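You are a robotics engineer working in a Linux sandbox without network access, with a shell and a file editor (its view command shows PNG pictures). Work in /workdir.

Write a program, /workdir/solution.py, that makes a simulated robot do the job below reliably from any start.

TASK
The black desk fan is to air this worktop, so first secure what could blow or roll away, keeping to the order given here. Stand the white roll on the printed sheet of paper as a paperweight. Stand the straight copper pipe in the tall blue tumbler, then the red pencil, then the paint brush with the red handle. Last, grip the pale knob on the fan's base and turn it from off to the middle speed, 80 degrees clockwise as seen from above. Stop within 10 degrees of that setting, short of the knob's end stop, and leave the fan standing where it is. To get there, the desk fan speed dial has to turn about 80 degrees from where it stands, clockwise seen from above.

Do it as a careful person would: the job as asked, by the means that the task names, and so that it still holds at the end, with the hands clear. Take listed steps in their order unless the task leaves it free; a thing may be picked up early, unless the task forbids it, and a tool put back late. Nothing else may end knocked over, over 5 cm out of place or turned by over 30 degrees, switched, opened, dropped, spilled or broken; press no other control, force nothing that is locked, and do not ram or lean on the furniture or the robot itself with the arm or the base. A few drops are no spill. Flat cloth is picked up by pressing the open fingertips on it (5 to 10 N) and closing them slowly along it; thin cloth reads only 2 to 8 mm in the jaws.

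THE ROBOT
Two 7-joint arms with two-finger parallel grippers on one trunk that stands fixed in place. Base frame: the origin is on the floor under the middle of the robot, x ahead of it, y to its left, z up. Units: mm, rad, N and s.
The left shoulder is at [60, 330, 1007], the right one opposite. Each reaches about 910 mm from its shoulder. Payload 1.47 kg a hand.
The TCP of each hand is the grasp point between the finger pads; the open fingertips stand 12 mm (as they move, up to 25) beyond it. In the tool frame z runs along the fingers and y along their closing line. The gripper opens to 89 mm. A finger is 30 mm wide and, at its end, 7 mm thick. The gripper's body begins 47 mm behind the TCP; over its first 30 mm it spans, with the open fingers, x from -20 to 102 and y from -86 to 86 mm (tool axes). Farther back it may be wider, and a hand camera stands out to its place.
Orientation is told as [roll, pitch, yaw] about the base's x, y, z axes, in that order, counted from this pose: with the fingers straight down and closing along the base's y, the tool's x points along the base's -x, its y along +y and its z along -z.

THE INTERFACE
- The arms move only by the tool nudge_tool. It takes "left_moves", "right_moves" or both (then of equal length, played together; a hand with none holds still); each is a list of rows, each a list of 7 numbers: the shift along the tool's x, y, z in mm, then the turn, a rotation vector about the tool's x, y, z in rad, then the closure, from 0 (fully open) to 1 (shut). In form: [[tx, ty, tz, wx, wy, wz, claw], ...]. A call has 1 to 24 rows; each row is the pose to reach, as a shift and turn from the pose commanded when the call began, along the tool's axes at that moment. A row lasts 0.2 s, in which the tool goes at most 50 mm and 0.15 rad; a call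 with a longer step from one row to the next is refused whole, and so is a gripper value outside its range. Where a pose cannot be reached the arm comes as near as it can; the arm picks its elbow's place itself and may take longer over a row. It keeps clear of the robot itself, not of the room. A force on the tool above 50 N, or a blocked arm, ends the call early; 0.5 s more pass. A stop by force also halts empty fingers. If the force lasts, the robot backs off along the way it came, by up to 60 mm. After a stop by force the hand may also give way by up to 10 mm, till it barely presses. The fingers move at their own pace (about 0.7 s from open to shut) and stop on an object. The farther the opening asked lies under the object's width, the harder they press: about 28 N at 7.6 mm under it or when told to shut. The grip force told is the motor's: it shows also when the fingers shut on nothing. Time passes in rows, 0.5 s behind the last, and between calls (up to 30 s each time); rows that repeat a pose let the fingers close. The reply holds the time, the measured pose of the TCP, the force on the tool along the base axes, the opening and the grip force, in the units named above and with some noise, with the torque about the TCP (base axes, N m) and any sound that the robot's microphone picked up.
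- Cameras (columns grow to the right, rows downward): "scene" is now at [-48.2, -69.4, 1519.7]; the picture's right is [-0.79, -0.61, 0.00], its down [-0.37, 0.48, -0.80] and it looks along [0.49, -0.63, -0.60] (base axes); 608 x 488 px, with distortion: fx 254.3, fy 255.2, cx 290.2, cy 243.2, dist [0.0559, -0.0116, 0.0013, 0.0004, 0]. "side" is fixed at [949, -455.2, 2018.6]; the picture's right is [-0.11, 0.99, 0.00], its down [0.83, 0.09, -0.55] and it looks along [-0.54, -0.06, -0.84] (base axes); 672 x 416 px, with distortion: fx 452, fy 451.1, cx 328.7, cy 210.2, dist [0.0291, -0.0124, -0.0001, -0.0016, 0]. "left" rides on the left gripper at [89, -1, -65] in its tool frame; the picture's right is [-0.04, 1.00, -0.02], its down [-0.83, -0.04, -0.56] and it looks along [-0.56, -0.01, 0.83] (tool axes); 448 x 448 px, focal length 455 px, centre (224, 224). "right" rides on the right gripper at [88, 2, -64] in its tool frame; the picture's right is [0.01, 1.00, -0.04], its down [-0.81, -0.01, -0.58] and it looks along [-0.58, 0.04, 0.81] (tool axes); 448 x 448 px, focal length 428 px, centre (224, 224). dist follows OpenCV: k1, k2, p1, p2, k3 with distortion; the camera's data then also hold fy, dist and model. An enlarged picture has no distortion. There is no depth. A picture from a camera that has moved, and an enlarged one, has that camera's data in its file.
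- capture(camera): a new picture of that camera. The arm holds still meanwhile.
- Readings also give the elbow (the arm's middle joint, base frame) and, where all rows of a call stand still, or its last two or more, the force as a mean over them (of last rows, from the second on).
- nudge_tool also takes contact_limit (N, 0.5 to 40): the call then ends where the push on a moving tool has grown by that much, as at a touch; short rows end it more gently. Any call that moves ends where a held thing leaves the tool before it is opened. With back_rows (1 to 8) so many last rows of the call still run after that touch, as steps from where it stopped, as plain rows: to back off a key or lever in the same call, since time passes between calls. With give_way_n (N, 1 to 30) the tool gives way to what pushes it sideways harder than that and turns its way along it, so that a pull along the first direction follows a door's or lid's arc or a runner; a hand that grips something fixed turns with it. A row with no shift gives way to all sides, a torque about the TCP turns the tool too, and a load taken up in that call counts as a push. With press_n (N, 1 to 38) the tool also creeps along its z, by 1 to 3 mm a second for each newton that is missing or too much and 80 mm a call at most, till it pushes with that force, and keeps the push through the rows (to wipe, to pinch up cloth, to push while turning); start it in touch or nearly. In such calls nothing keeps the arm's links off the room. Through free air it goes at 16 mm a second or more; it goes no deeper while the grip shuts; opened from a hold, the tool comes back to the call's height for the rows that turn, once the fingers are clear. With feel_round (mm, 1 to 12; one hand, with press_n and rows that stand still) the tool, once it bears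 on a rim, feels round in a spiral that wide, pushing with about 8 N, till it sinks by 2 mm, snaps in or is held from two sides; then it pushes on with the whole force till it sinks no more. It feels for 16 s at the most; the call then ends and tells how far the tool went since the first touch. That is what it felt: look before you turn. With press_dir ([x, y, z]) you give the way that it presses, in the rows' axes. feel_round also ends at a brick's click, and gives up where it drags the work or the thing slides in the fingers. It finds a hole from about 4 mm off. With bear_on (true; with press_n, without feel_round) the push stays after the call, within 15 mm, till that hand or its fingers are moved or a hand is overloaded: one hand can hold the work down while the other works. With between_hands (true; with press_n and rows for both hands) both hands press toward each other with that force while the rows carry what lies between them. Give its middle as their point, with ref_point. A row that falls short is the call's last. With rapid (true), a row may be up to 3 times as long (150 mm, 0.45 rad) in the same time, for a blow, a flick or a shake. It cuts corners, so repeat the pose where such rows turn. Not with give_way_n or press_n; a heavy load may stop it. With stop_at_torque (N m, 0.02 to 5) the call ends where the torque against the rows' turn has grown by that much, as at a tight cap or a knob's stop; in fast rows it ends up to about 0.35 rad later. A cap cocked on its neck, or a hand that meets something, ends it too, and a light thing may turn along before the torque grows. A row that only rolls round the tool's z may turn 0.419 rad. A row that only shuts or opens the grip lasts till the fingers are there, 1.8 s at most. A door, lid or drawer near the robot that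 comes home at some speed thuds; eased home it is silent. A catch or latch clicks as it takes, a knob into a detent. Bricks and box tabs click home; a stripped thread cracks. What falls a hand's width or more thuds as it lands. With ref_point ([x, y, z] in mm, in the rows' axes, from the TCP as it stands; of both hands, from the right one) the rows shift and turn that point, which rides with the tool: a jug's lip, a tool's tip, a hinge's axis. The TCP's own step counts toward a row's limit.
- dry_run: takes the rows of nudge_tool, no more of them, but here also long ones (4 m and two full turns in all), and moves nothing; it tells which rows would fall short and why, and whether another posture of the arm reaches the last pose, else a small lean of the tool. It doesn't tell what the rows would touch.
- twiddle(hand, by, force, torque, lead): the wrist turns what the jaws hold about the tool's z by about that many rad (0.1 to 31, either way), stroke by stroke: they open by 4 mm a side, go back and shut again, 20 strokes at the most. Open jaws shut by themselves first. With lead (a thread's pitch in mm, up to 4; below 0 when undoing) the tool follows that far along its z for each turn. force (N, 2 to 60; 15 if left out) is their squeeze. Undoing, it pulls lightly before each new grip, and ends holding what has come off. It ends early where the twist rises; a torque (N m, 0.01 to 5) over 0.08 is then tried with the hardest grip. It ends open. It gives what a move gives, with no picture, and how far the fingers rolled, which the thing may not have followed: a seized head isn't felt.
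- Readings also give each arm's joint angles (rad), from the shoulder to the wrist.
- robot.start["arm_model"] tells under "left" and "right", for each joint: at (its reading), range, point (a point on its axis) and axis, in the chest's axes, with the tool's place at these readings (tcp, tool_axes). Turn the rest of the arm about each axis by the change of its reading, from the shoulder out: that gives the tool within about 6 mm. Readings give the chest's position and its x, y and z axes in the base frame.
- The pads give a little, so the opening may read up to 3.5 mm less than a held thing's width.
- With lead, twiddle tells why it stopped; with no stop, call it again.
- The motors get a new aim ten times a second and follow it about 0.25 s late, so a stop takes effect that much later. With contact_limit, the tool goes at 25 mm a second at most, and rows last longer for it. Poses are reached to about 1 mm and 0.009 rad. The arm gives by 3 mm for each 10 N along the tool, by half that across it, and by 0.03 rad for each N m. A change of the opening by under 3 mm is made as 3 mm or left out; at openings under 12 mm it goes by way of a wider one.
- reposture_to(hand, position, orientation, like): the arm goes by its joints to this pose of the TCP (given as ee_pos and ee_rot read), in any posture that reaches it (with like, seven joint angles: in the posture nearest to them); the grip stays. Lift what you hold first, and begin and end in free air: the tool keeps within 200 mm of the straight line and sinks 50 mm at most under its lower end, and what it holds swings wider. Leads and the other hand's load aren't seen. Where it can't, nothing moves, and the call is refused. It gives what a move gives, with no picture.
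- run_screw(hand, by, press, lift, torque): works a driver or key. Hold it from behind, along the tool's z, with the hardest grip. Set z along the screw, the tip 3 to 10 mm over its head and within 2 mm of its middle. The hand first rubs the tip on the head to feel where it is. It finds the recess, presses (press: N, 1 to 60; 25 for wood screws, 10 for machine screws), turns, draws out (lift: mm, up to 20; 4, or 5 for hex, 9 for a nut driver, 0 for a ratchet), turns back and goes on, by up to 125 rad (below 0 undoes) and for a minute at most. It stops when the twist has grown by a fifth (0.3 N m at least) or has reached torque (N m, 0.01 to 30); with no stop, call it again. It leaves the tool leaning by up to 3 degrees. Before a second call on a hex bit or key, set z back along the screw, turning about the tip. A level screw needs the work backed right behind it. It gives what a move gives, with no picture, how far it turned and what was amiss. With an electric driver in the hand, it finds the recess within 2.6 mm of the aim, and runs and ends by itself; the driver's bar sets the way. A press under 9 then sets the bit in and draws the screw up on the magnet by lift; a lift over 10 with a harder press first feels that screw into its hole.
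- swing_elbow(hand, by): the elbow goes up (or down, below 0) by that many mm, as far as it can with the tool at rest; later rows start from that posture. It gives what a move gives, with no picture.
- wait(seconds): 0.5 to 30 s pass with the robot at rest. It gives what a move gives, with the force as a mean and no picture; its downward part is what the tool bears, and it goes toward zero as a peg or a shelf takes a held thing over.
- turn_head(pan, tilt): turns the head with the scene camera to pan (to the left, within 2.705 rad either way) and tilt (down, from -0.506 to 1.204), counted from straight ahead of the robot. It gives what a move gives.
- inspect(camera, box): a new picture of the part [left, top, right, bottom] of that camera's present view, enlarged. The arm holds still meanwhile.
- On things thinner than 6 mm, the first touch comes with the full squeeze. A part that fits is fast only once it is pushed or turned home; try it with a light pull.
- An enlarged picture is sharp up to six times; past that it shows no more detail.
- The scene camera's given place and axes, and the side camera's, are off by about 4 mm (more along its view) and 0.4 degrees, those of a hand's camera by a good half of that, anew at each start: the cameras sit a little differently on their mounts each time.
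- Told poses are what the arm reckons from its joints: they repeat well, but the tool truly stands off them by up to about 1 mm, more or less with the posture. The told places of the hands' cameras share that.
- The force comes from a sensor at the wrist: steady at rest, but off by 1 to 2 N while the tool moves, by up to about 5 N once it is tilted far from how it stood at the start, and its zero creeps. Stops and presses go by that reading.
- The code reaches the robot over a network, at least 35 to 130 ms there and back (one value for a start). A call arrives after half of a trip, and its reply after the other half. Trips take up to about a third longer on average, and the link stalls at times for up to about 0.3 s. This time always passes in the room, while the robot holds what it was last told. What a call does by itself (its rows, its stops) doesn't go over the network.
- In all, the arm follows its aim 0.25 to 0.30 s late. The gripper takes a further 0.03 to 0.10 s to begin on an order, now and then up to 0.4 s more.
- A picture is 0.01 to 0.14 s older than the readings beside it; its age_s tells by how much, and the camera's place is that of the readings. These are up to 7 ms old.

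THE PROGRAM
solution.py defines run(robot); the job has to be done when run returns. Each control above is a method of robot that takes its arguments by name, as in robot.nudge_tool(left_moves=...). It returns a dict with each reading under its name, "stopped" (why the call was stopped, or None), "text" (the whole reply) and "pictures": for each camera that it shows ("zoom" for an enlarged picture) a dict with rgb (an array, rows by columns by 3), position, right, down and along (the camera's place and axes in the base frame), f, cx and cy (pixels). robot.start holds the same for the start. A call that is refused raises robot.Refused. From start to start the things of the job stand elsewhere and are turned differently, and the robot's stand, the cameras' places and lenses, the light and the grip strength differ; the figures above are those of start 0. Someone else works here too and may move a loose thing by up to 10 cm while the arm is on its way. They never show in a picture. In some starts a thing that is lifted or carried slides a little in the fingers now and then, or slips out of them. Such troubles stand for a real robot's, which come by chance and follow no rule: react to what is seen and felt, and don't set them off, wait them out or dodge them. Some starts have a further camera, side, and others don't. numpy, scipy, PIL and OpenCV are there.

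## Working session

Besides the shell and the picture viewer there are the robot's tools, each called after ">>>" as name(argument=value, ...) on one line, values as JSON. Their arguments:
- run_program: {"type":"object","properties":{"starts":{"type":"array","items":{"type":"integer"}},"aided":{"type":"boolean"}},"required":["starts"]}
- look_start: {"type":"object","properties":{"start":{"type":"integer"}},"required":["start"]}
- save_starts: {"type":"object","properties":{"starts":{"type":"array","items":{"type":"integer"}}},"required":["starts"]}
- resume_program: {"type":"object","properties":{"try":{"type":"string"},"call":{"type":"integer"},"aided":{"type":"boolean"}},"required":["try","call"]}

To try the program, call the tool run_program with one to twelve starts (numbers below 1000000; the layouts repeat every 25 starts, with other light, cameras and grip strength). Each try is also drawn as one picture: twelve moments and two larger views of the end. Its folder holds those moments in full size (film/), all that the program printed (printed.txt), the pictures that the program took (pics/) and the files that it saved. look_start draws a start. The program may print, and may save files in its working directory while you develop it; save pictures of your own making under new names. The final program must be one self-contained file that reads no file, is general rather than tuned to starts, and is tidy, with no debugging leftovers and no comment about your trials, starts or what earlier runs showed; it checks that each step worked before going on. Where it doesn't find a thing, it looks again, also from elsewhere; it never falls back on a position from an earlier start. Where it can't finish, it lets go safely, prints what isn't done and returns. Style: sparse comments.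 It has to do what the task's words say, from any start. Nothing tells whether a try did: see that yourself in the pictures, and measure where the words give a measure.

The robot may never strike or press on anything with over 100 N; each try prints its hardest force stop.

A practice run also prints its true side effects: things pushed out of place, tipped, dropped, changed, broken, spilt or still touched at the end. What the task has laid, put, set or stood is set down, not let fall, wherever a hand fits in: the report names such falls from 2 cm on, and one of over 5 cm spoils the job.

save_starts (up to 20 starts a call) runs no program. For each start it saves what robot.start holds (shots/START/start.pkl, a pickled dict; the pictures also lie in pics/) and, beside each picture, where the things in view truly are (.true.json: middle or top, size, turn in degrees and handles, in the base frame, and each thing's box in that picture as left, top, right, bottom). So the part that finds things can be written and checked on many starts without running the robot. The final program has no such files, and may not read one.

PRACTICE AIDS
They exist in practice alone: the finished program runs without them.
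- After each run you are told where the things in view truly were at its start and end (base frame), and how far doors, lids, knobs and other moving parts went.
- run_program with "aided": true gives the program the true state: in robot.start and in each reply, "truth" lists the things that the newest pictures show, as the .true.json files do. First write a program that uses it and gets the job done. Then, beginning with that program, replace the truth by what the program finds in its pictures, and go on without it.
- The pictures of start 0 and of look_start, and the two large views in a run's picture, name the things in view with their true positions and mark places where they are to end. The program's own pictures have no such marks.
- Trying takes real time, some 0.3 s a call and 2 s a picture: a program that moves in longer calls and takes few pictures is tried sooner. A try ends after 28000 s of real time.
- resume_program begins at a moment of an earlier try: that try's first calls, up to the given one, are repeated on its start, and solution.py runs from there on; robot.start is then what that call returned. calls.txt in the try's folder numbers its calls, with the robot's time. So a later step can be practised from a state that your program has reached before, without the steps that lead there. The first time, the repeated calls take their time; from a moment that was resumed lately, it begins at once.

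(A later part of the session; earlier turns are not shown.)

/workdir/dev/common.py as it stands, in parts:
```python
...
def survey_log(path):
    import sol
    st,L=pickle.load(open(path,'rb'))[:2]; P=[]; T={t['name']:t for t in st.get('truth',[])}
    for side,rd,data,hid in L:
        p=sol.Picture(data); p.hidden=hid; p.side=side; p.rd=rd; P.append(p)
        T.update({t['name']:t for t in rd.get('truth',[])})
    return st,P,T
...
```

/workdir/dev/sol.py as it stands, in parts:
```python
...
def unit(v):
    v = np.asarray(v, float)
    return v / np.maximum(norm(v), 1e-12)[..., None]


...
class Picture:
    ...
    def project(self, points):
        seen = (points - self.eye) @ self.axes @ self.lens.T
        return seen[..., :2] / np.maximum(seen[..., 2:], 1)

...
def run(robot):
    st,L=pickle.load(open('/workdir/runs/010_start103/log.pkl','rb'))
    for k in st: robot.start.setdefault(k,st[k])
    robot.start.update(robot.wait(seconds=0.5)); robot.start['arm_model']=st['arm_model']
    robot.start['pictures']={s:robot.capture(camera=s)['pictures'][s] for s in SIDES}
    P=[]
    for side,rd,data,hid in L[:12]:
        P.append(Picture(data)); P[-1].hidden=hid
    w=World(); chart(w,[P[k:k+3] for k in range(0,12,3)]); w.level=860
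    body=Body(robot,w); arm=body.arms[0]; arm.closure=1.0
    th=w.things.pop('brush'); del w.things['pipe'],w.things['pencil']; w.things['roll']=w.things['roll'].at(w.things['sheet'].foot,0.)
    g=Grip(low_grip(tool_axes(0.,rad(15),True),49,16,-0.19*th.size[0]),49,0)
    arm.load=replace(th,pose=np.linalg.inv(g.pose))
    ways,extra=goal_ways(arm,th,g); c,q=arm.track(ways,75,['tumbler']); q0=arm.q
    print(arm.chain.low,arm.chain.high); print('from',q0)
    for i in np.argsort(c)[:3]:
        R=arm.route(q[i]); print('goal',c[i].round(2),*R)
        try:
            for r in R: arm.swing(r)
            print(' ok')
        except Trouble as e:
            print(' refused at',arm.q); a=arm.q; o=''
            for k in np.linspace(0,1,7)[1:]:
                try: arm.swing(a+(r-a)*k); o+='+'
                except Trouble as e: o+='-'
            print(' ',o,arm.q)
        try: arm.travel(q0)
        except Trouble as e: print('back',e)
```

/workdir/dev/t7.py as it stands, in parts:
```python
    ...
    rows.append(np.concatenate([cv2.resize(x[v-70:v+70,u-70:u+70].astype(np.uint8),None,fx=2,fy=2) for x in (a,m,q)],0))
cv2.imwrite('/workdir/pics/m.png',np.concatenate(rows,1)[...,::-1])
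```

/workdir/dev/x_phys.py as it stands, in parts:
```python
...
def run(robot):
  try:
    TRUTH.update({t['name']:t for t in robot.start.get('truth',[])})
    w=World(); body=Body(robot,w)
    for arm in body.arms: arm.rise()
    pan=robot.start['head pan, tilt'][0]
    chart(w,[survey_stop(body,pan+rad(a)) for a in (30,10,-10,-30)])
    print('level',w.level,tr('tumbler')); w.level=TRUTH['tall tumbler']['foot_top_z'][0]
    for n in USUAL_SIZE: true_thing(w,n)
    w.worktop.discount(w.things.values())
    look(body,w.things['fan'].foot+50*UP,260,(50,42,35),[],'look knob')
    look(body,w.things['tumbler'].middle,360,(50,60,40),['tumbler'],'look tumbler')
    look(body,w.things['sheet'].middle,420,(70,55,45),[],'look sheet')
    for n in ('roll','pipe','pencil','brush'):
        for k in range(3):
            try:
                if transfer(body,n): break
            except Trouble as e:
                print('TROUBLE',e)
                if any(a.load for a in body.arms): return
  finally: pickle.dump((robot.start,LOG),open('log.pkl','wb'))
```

>>> resume_program(try="runs/010_start103", call=123)

```text
start 103: the program ran to its end; ended at 213 s after 17 calls; force stops 0; side effects: brush is still touched; picture: runs/014_start103/film.png
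truly, at the start (base frame, mm): masking film roll middle [827.0, 254.0, 907.0], turned 51.0 degrees; delivery note middle [808.0, -92.0, 860.0], its own corners [[734.0, 6.0, 860.0], [690.0, -129.0, 860.0], [883.0, -191.0, 860.0], [926.0, -55.0, 860.0]], 100% lying open; copper pipe offcut middle [570.0, 186.0, 867.0], turned 5.0 degrees; tall tumbler middle [537.0, 96.0, 946.0], turned -163.0 degrees; carpenters pencil middle [488.0, -63.0, 863.0], turned 150.0 degrees; paint brush middle [780.0, 118.0, 868.0], turned -178.0 degrees; desk fan speed dial middle [567.0, -385.0, 905.0], turned to 0.0 degrees (shut 0.0, open 120.0); desk fan vanes middle [594.0, -381.0, 1115.0], turned to 0.0 degrees (shut 0.0, open 180.0); drink shaker lid middle [677.0, 337.0, 1048.0], turned 147.0 degrees; desk fan middle [634.0, -374.0, 1052.0], turned -81.0 degrees
truly, at the end (base frame, mm): masking film roll middle [809.0, -92.0, 907.0], turned -31.0 degrees; delivery note middle [808.0, -92.0, 860.0], its own corners [[733.0, 6.0, 860.0], [691.0, -130.0, 860.0], [883.0, -190.0, 860.0], [926.0, -55.0, 860.0]], 100% lying open; copper pipe offcut middle [550.0, 106.0, 921.0], turned 34.0 degrees; tall tumbler middle [537.0, 96.0, 946.0], turned -163.0 degrees; carpenters pencil middle [529.0, 84.0, 923.0], turned 50.0 degrees; paint brush middle [761.0, 117.0, 975.0], turned -178.0 degrees; desk fan speed dial middle [567.0, -385.0, 905.0], turned to 0.0 degrees (shut 0.0, open 120.0); drink shaker lid middle [677.0, 337.0, 1048.0], turned 147.0 degrees; drink shaker middle [677.0, 337.0, 939.0], turned 147.0 degrees; grey cable offcut middle [1004.0, 16.0, 863.0]; tinted safety glasses middle [819.0, 407.0, 875.0], turned -136.0 degrees; copper elbow middle [1032.0, 247.0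, 868.0], turned -172.0 degrees; thin flex offcut middle [1066.0, 99.0, 863.0]; loose door hinge middle [958.0, -159.0, 869.0], turned 112.0 degrees; loose door hinge middle [1064.0, -49.0, 869.0], turned -98.0 degrees
truly, parts that move: desk fan speed dial turns from 0 (shut) to 120 (open) degrees: 0 at the start, 0 to 0 on the way, 0 at the end; desk fan vanes turns from 0 (shut) to 180 (open) degrees: 0 at the start, 0 to 0 on the way, 0 at the end; outer curved door turns from 0 (shut) to 80 (open) degrees: 0 at the start, 0 to 0 on the way, 0 at the end; shallow glass cupboard door turns from 0 (shut) to 100 (open) degrees: 0 at the start, 0 to 0 on the way, 0 at the end
[-3.05 -2.02 -3.05 -0.05 -3.05 -1.66 -3.05] [3.05 2.06 3.05 3.16 3.05 3.11 3.05]
from [ 0.03  0.63  0.49  1.21 -0.43  1.15  0.57]
goal 0.16 [ 0.6   0.38  0.46  1.27 -1.48  2.04 -0.91] [ 0.66  0.4   0.43  1.35 -1.35  2.06 -1.26]
 refused at [ 0.03  0.63  0.49  1.21 -0.43  1.15  0.57]
  ++++++ [ 0.65  0.37  0.38  1.28 -1.45  2.02 -0.91]
back reposture_to was refused: it found no way there; nothing moved
goal 0.17 [ 0.44  0.04  0.54  1.79 -1.31  1.61 -1.29]
 ok
back reposture_to was refused: it found no way there; nothing moved
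goal 0.22 [ 0.34 -0.28  0.45  2.11 -1.31  1.04 -1.39]
 ok
```

```bash
cd /workdir
cd dev && cat > t10.py <<'EOF'
from common import *
from sol import *
ims=[]
for d in sorted(glob.glob('../runs/010_*')):
    st,P,T=survey_log(d+'/log.pkl')
    for p in P:
        if p.rd['tag'] in('look knob',):
            k=np.array(T['desk fan speed dial']['centre']); u,v=p.project(k).astype(int); e=p.eye-k
            a=cv2.resize(p.rgb[v-50:v+50,u-50:u+50],(230,230),interpolation=cv2.INTER_CUBIC)
            cv2.putText(a,f"{d[-3:]} el{np.degrees(np.arcsin(unit(e)[2])):.0f}",(3,14),0,0.5,(255,255,0)); ims.append(a)
ims+=[ims[0]*0]*(12-len(ims))
cv2.imwrite('/workdir/pics/m.png',np.concatenate([np.concatenate(ims[k:k+6],1) for k in range(0,12,6)])[...,::-1])
EOF
python3 t10.py
```

```text
(no output)
```

View /workdir/pics/m.png

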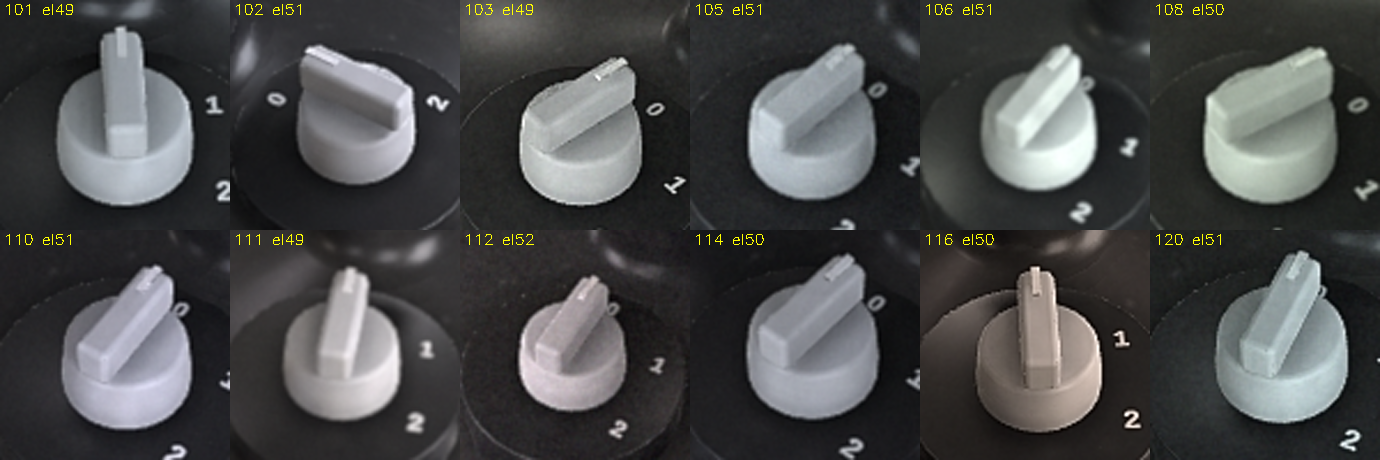

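```bash
cd /workdir && ls -la src dev && wc -l src/*.py && cat dev/build.sh
```

```text
dev:
total 144
drwxr-xr-x 2 agent agent  4096 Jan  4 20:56 .
drwxr-xr-x 9 agent agent  4096 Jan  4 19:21 ..
-rwxr-xr-x 1 agent agent   225 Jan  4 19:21 build.sh
-rw-r--r-- 1 agent agent  1634 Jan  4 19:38 common.py
-rw-r--r-- 1 agent agent  1123 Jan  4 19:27 fake.py
-rw-r--r-- 1 agent agent  3606 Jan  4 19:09 kin.py
-rw-r--r-- 1 agent agent   585 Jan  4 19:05 mos.py
-rw-r--r-- 1 agent agent  1261 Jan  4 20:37 moves.py
-rwxr-xr-x 1 agent agent   291 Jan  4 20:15 par.sh
-rw-r--r-- 1 agent agent 46100 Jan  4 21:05 sol.py
-rw-r--r-- 1 agent agent   569 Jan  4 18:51 summ.py
-rw-r--r-- 1 agent agent   976 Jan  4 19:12 t1.py
-rw-r--r-- 1 agent agent   643 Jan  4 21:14 t10.py
-rw-r--r-- 1 agent agent  1971 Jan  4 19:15 t2.py
-rw-r--r-- 1 agent agent   858 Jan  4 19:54 t3.py
-rw-r--r-- 1 agent agent   822 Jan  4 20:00 t4.py
-rw-r--r-- 1 agent agent  1551 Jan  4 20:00 t5.py
-rw-r--r-- 1 agent agent   653 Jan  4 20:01 t6.py
-rw-r--r-- 1 agent agent   979 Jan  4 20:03 t7.py
-rw-r--r-- 1 agent agent  1688 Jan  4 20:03 t8.py
-rw-r--r-- 1 agent agent   620 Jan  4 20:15 t9.py
-rw-r--r-- 1 agent agent  6517 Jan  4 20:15 x_phys.py
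-rw-r--r-- 1 agent agent  1504 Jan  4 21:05 x_r.py
-rw-r--r-- 1 agent agent  1310 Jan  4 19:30 x_survey.py

src:
total 64
drwxr-xr-x 2 agent agent  4096 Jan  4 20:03 .
drwxr-xr-x 9 agent agent  4096 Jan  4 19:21 ..
-rw-r--r-- 1 agent agent  2604 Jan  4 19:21 a_geometry.py
-rw-r--r-- 1 agent agent  5933 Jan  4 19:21 b_body.py
-rw-r--r-- 1 agent agent  5958 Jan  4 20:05 c_world.py
-rw-r--r-- 1 agent agent 13699 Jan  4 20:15 d_motion.py
-rw-r--r-- 1 agent agent  1659 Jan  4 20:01 e_stereo.py
-rw-r--r-- 1 agent agent  7597 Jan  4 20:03 f_vision.py
-rw-r--r-- 1 agent agent  7132 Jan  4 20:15 g_plan.py
   99 src/a_geometry.py
  107 src/b_body.py
  134 src/c_world.py
  295 src/d_motion.py
   29 src/e_stereo.py
  149 src/f_vision.py
  156 src/g_plan.py
  969 total
#!/bin/bash
cd /workdir; out=${OUT:-solution.py}; : > $out; first=1
for f in src/*.py "$@"; do [ $first = 1 ] || printf '\n\n' >> $out; first=0; cat $f >> $out; done
cp $out dev/sol.py 2>/dev/null; python3 -m py_compile $out
```

```bash
cd /workdir && cat src/a_geometry.py src/b_body.py src/c_world.py
```

```text
"""Weigh the sheet down, stand pipe, pencil and brush in the tumbler, then set the fan's knob.

Lengths are in mm, angles in rad; poses are 4 x 4 matrices in the base frame.
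"""
from dataclasses import dataclass, replace
from itertools import product

import cv2
import numpy as np
from scipy import ndimage
from scipy.optimize import least_squares
from scipy.spatial.transform import Rotation

SIDES = ("left", "right")
FULL_GAP = 89.0
UP = np.array([0.0, 0.0, 1.0])
FINGERS_DOWN = np.diag([-1.0, 1.0, -1.0])
rad = np.radians


class Trouble(Exception):
    """A step did not work out."""


# ---------------------------------------------------------------- geometry

def norm(v):
    return np.linalg.norm(v, axis=-1)


def unit(v):
    v = np.asarray(v, float)
    return v / np.maximum(norm(v), 1e-12)[..., None]


def turn(vector):
    return Rotation.from_rotvec(vector).as_matrix()


def turn_vector(matrix):
    return Rotation.from_matrix(matrix).as_rotvec()


def heading(angle):
    return np.stack([np.cos(angle), np.sin(angle), np.zeros_like(angle, float)], -1)


def bearing(v):
    return np.arctan2(v[..., 1], v[..., 0])


def wrapped(angle, period=2 * np.pi):
    return (angle + period / 2) % period - period / 2


def pose_of(position, axes=np.eye(3)):
    pose = np.eye(4)
    pose[:3, :3], pose[:3, 3] = axes, position
    return pose


def apply(pose, points):
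    return np.asarray(points, float) @ pose[:3, :3].T + pose[:3, 3]


def shifted(pose, by):
    return pose_of(by) @ pose


def turned_about(pose, point, vector):
    axes = turn(vector)
    return pose_of(point - axes @ point, axes) @ pose


def between(a, b, steps):
    """The poses that follow a on the straight way to b."""
    twist = turn_vector(b[:3, :3] @ a[:3, :3].T)
    return [pose_of(a[:3, 3] + (b[:3, 3] - a[:3, 3]) * k, turn(twist * k) @ a[:3, :3])
            for k in np.arange(1, steps + 1) / steps]


def tool_axes(azimuth, tilt, camera_up=False):
    """The fingers lean by tilt from straight down toward azimuth and close on a level line."""
    axes = turn(UP * azimuth) @ turn([0, -tilt, 0]) @ FINGERS_DOWN
    return axes @ np.diag([-1.0, -1.0, 1.0]) if camera_up else axes


def knuckle_angle(gap):
    return np.arcsin((gap / 2 - 9) / 55)


def tip_length(gap):
    """How far the fingertips stand beyond the TCP."""
    return 55 * np.cos(knuckle_angle(gap)) - 30


def box_distance(*outside):
    """Signed distance to a box, from how far a point lies outside it along each axis."""
    return np.sqrt(sum(np.maximum(d, 0) ** 2 for d in outside)) + np.minimum(np.maximum.reduce(outside), 0)
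# ---------------------------------------------------------------- the robot's body

# Balls (link, x, y, z, radius) round the upright right arm, from its shoulder; the left is its mirror image.
ARM_BALLS = np.array([
    [0, 0, 0, -160, 58], [0, 0, 0, -80, 56], [0, 0, 0, 0, 62],
    [1, 0, 80, 0, 58], [1, 0, 82, 60, 56], [1, 0, 75, 115, 56], [1, 0, 0, 110, 56], [1, 0, 0, 170, 52],
    [2, 10, 0, 225, 52], [2, 52, 25, 293, 54], [2, 52, -25, 293, 52],
    [3, 52, -75, 293, 52], [3, 15, -80, 338, 48], [3, -25, -70, 385, 52], [3, -25, 0, 385, 52], [3, -25, 0, 440, 48],
    [4, -25, 0, 490, 48], [4, -25, -45, 540, 42], [4, -25, -68, 590, 40], [4, -25, -62, 635, 45],
    [5, -25, 20, 635, 49], [5, -25, -20, 635, 45], [5, -65, 0, 630, 48], [5, -101, 0, 628, 48], [5, -101, 0, 675, 44],
], float)
TRUNK_BALLS = np.array([[-105, 0, z, 50] for z in range(800, 1450, 70)] + [[-105, 0, 1540, 135]], float)
FINGER_BALLS = 16


def hand_balls(gap, camera):
    """Balls (x, y, z, radius) round the hand in the tool frame; those of the fingers come last."""
    half, tip, angle = gap / 2, tip_length(gap), knuckle_angle(gap) + 0.455
    middle = [[0, 0, -170, 44], [-40, 0, -114, 22], [-40, 0, -97, 22], [60, 0, -112, 14],
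              [*apply(camera, [0, 0, -16]), 21]]
    paired = [[0, 45, -168, 14], [0, 12, -140, 40], [0, 22, -105, 36], [0, 28, -72, 29],
              [0, 35 + 47 * np.sin(angle), -91 + 47 * np.cos(angle), 12],
              [0, half + 26, tip - 63, 12], [0, half + 11, tip - 48, 11],
              [0, half + 7, tip - 32, 9], [0, half + 7, tip - 18, 9]]
    paired += [[x, half + 3.5, tip - back, 4] for x in (-12, 12) for back in (4, 20, 37)]
    return np.array(middle + [[x, s * y, z, r] for x, y, z, r in paired for s in (-1, 1)])


def ball_gaps(a, a_radii, b, b_radii):
    """For each posture, the least gap between two sets of balls."""
    squares = (a ** 2).sum(-1)[..., None] + (b ** 2).sum(-1)[..., None, :] - 2 * a @ np.swapaxes(b, -1, -2)
    return (np.sqrt(np.maximum(squares, 0)) - a_radii[:, None] - b_radii).min((-1, -2))


class Chain:
    """The kinematics of one arm, for many postures at once."""

    def __init__(self, start, side):
        model = start["arm_model"][side]
        chest = pose_of(start["chest position"], np.array(start["chest axes"]).T)
        self.low, self.high = np.array(model["range"]).T
        self.points = apply(chest, model["point"])
        self.axes = unit(np.array(model["axis"]) @ chest[:3, :3].T)
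        upright = self.links(-np.array([model["at"]]))[0]
        self.tool = upright[6] @ chest @ pose_of(model["tcp"], turn(turn_vector(np.array(model["tool_axes"]).T)))
        self.points = np.array([apply(link, p) for link, p in zip(upright, self.points)])
        self.axes = np.array([link[:3, :3] @ a for link, a in zip(upright, self.axes)])
        self.shoulder = self.points[1]
        self.sense = np.sign(self.axes[0, 2])

    def links(self, q):
        links = np.zeros((len(q), 7, 4, 4))
        axes = turn((q[:, :, None] * self.axes).reshape(-1, 3)).reshape(-1, 7, 3, 3)
        links[..., :3, :3], links[..., 3, 3] = axes, 1
        links[..., :3, 3] = self.points - (axes @ self.points[:, :, None])[..., 0]
        for j in range(1, 7):
            links[:, j] = links[:, j - 1] @ links[:, j]
        return links

    def pose(self, q):
        poses = self.links(np.atleast_2d(q))[:, 6] @ self.tool
        return poses[0] if np.ndim(q) == 1 else poses

    def balls(self, q, on_tool):
        links = self.links(q)
        upright = np.r_[ARM_BALLS[:, 1:4] * [1, self.sense, 1] + self.shoulder, apply(self.tool, on_tool[:, :3])]
        owner = np.r_[ARM_BALLS[:, 0], np.full(len(on_tool), 6)]
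        parts = [upright[owner == j] @ links[:, j, :3, :3].transpose(0, 2, 1) + links[:, j, None, :3, 3]
                 for j in range(7)]
        return np.concatenate(parts, 1), np.r_[ARM_BALLS[:, 4], on_tool[:, 3]]

    def step(self, q, goals):
        links = self.links(q)
        tool = links[:, 6] @ self.tool
        axes = (links[..., :3, :3] @ self.axes[:, :, None])[..., 0]
        points = (links[..., :3, :3] @ self.points[:, :, None])[..., 0] + links[..., :3, 3]
        rates = np.concatenate([np.cross(axes, tool[:, None, :3, 3] - points) / 300, axes], 2)
        miss = np.c_[(goals[:, :3, 3] - tool[:, :3, 3]) / 300,
                     turn_vector(goals[:, :3, :3] @ tool[:, :3, :3].transpose(0, 2, 1))]
        change = (rates @ np.linalg.solve(rates.transpose(0, 2, 1) @ rates + 4e-4 * np.eye(6), miss[..., None]))[..., 0]
        change /= np.maximum(1, np.abs(change).max(1, keepdims=True) / 0.5)
        return np.clip(q + change, self.low + 0.04, self.high - 0.04), norm(miss) * 300

    def solve(self, q, goals, rounds=30):
        """Postures near q that reach the goals, and which of them do."""
        q, miss = np.array(q, float), np.full(len(q), np.inf)
        goals = np.broadcast_to(goals, (len(q), 4, 4))
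        for _ in range(rounds):
            todo = miss > 0.3
            if not todo.any():
                break
            q[todo], miss[todo] = self.step(q[todo], goals[todo])
        return q, miss < 1.0

    def guesses(self, goals, rng):
        """Random elbow-up postures that face the goals."""
        wrist = goals[:, :3, 3] - 240 * goals[:, :3, 2] - self.shoulder
        q = rng.uniform([-0.5, 0, -0.9, 0.9, -2.8, -0.8, -2.8], [0.5, 1.1, 0.9, 1.9, 2.8, 1.6, 2.8], (len(goals), 7))
        cramped = norm(wrist[:, :2]) < 250
        q[cramped, :4] = rng.uniform([-2.5, -1.2, -2.5, 1.8], [2.5, 1.6, 2.5, 2.9], (cramped.sum(), 4))
        q[:, 0] = wrapped(q[:, 0] + self.sense * bearing(wrist))
        return q

    def strain(self, q):
        """A cost for nearing a joint's limit or full stretch."""
        spare = np.minimum(q - self.low, self.high - q)
        return (np.maximum(0, 1 - spare / 0.35) ** 2).sum(-1) * 2 + np.maximum(0, 1 - (q[..., 3] - 0.5) / 0.35) ** 2
# ---------------------------------------------------------------- what is known of the worktop

ROUND = ("roll", "tumbler")
RODS = ("pipe", "pencil", "brush")
TUMBLER_WALL = 3.5


@dataclass
class Thing:
    """Its frame lies on the worktop under its middle, x along its length. The fan's lies under the knob."""
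    name: str
    pose: np.ndarray
    size: np.ndarray

    @property
    def foot(self):
        return self.pose[:3, 3]

    @property
    def middle(self):
        return apply(self.pose, [0, 0, self.size[2] / 2])

    @property
    def yaw(self):
        return bearing(self.pose[:3, 0])

    def at(self, foot, yaw):
        return replace(self, pose=pose_of(foot, turn(UP * yaw)))

    def corners(self):
        if self.name in ROUND + ("knob",):
            ring = heading(np.linspace(0, 2 * np.pi, 40, endpoint=False)) / 2
        else:
            ring = np.array([[-1, -1, 0], [1, -1, 0], [1, 1, 0], [-1, 1, 0]]) / 2
        return apply(self.pose, np.r_[ring, ring + UP] * self.size)

    def balls(self):
        length, width, height = self.size
        if self.name in ROUND:
            centres = [[x * width / 5, y * width / 5, z * height] for x, y, z in product((-1, 1), (-1, 1), (0.25, 0.5, 0.8))]
            radii = np.full(len(centres), height / 4)
        else:
            radii = np.linspace(width / 2, height * 0.7, 8)
            centres = [[x, 0, height / 2] for x in np.linspace(radii[0] / 2 - length / 2, length / 2 - 6, 8)]
        return np.c_[apply(self.pose, centres), radii]

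    def distance(self, points):
        x, y, z = np.moveaxis((points - self.foot) @ self.pose[:3, :3], -1, 0)
        length, width, height = self.size
        if self.name == "fan":
            return fan_distance(x / height, y / height, z / height) * height
        if self.name == "tumbler":
            return box_distance(np.abs(np.hypot(x, y) - (width - TUMBLER_WALL) / 2) - TUMBLER_WALL / 2, z - height)
        if self.name == "roll":
            return box_distance(np.hypot(x, y) - width / 2, z - height)
        return box_distance(np.abs(x) - length / 2, np.abs(y) - width / 2, z - height)


def fan_distance(x, y, z):
    """Distance to base, column, motor and guard in units of the fan's height; the fan faces along x."""
    off_axis = np.hypot(y, z - 0.665)
    return np.minimum.reduce([
        box_distance(np.hypot(x + 0.16, y) - 0.26, z - 0.04),
        box_distance(np.hypot(x, y) - 0.088, z - 0.088),
        box_distance(np.hypot(x + 0.15, y) - 0.055, z - 0.6),
        box_distance(off_axis - 0.15, np.abs(x + 0.3) - 0.15),
        box_distance(off_axis - 0.335, np.abs(x + 0.07) - 0.02),
        box_distance(off_axis - 0.215, np.abs(x + 0.07)) - 0.11])


class Worktop:
    """A grid over the worktop: its extent, where it is bare, and the other things that stand on it."""
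    CELL = 10.0

    def __init__(self, level, points, plain):
        self.origin = np.r_[points[:, :2].min(0) - 150, level]
        cells = np.round(self.cells(points)).astype(int)
        shape, flat = tuple(cells.max(0)[:2] + 15), np.abs(points[:, 2] - level) < 30

        def count(chosen):
            return np.bincount(np.ravel_multi_index(cells[chosen, :2].T, shape), minlength=np.prod(shape)).reshape(shape)

        heights = np.zeros(shape)
        np.maximum.at(heights, tuple(cells[:, :2].T), points[:, 2] - level)
        heights = ndimage.grey_opening(heights, 3)
        self.heights = heights * (heights > 50)
        self.seen = ndimage.binary_opening(ndimage.binary_closing(count(flat) > 0), iterations=2)
        self.littered = count(flat & ~plain) > 0.3 * count(flat)
        self.extent = ndimage.binary_fill_holes(ndimage.binary_closing(self.seen | (self.heights > 0), iterations=6))
        self.points = np.dstack([*np.indices(shape), np.zeros(shape)]) * self.CELL + self.origin
        self.free = self.bare = None
        self.discount([])

    def cells(self, points):
        return (points - self.origin) / self.CELL

    def discount(self, things):
        """Take out what belongs to things that have a model of their own."""
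        for thing in things:
            self.littered[thing.distance(self.points) < 25] = False
            if thing.name == "fan":
                self.heights[thing.distance(self.points + self.heights[..., None] * UP) < 60] = 0
            elif thing.name in ROUND:
                self.heights[(thing.distance(self.points) < 35) & (self.heights < thing.size[2] + 50)] = 0
        empty = (np.arange(50) * self.CELL > self.heights[..., None]) | (self.heights[..., None] == 0)
        self.free = (ndimage.distance_transform_edt(empty) - 0.5) * self.CELL
        self.bare = ndimage.distance_transform_edt(self.seen & ~self.littered & (self.heights == 0)) * self.CELL

    def sample(self, grid, points, beyond=0.0):
        cells = np.moveaxis(self.cells(np.atleast_2d(points)), -1, 0)[:grid.ndim]
        return ndimage.map_coordinates(grid, cells, float, order=1, cval=beyond).reshape(points.shape[:-1])


class World:
    def __init__(self):
        self.level = None
        self.things = {}
        self.worktop = None

    def on_worktop(self, points):
        return self.worktop.sample(self.worktop.extent, points) > 0

    def distance(self, points, skip=()):
        distances = [thing.distance(points) for name, thing in self.things.items() if name not in (*skip, "sheet")]
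        return np.minimum.reduce(distances + [self.worktop.sample(self.worktop.free, points, 500.0)])

    def spare(self, points, skip=()):
        """How much bare worktop there is round each point."""
        distances = [thing.distance(points) for name, thing in self.things.items() if name not in skip]
        return np.minimum.reduce(distances + [self.worktop.sample(self.worktop.bare, points)])

    def spots(self, radius, skip=()):
        points = self.worktop.points.reshape(-1, 3) * [1, 1, 0] + self.level * UP
        return points[self.spare(points, skip) > radius]
```

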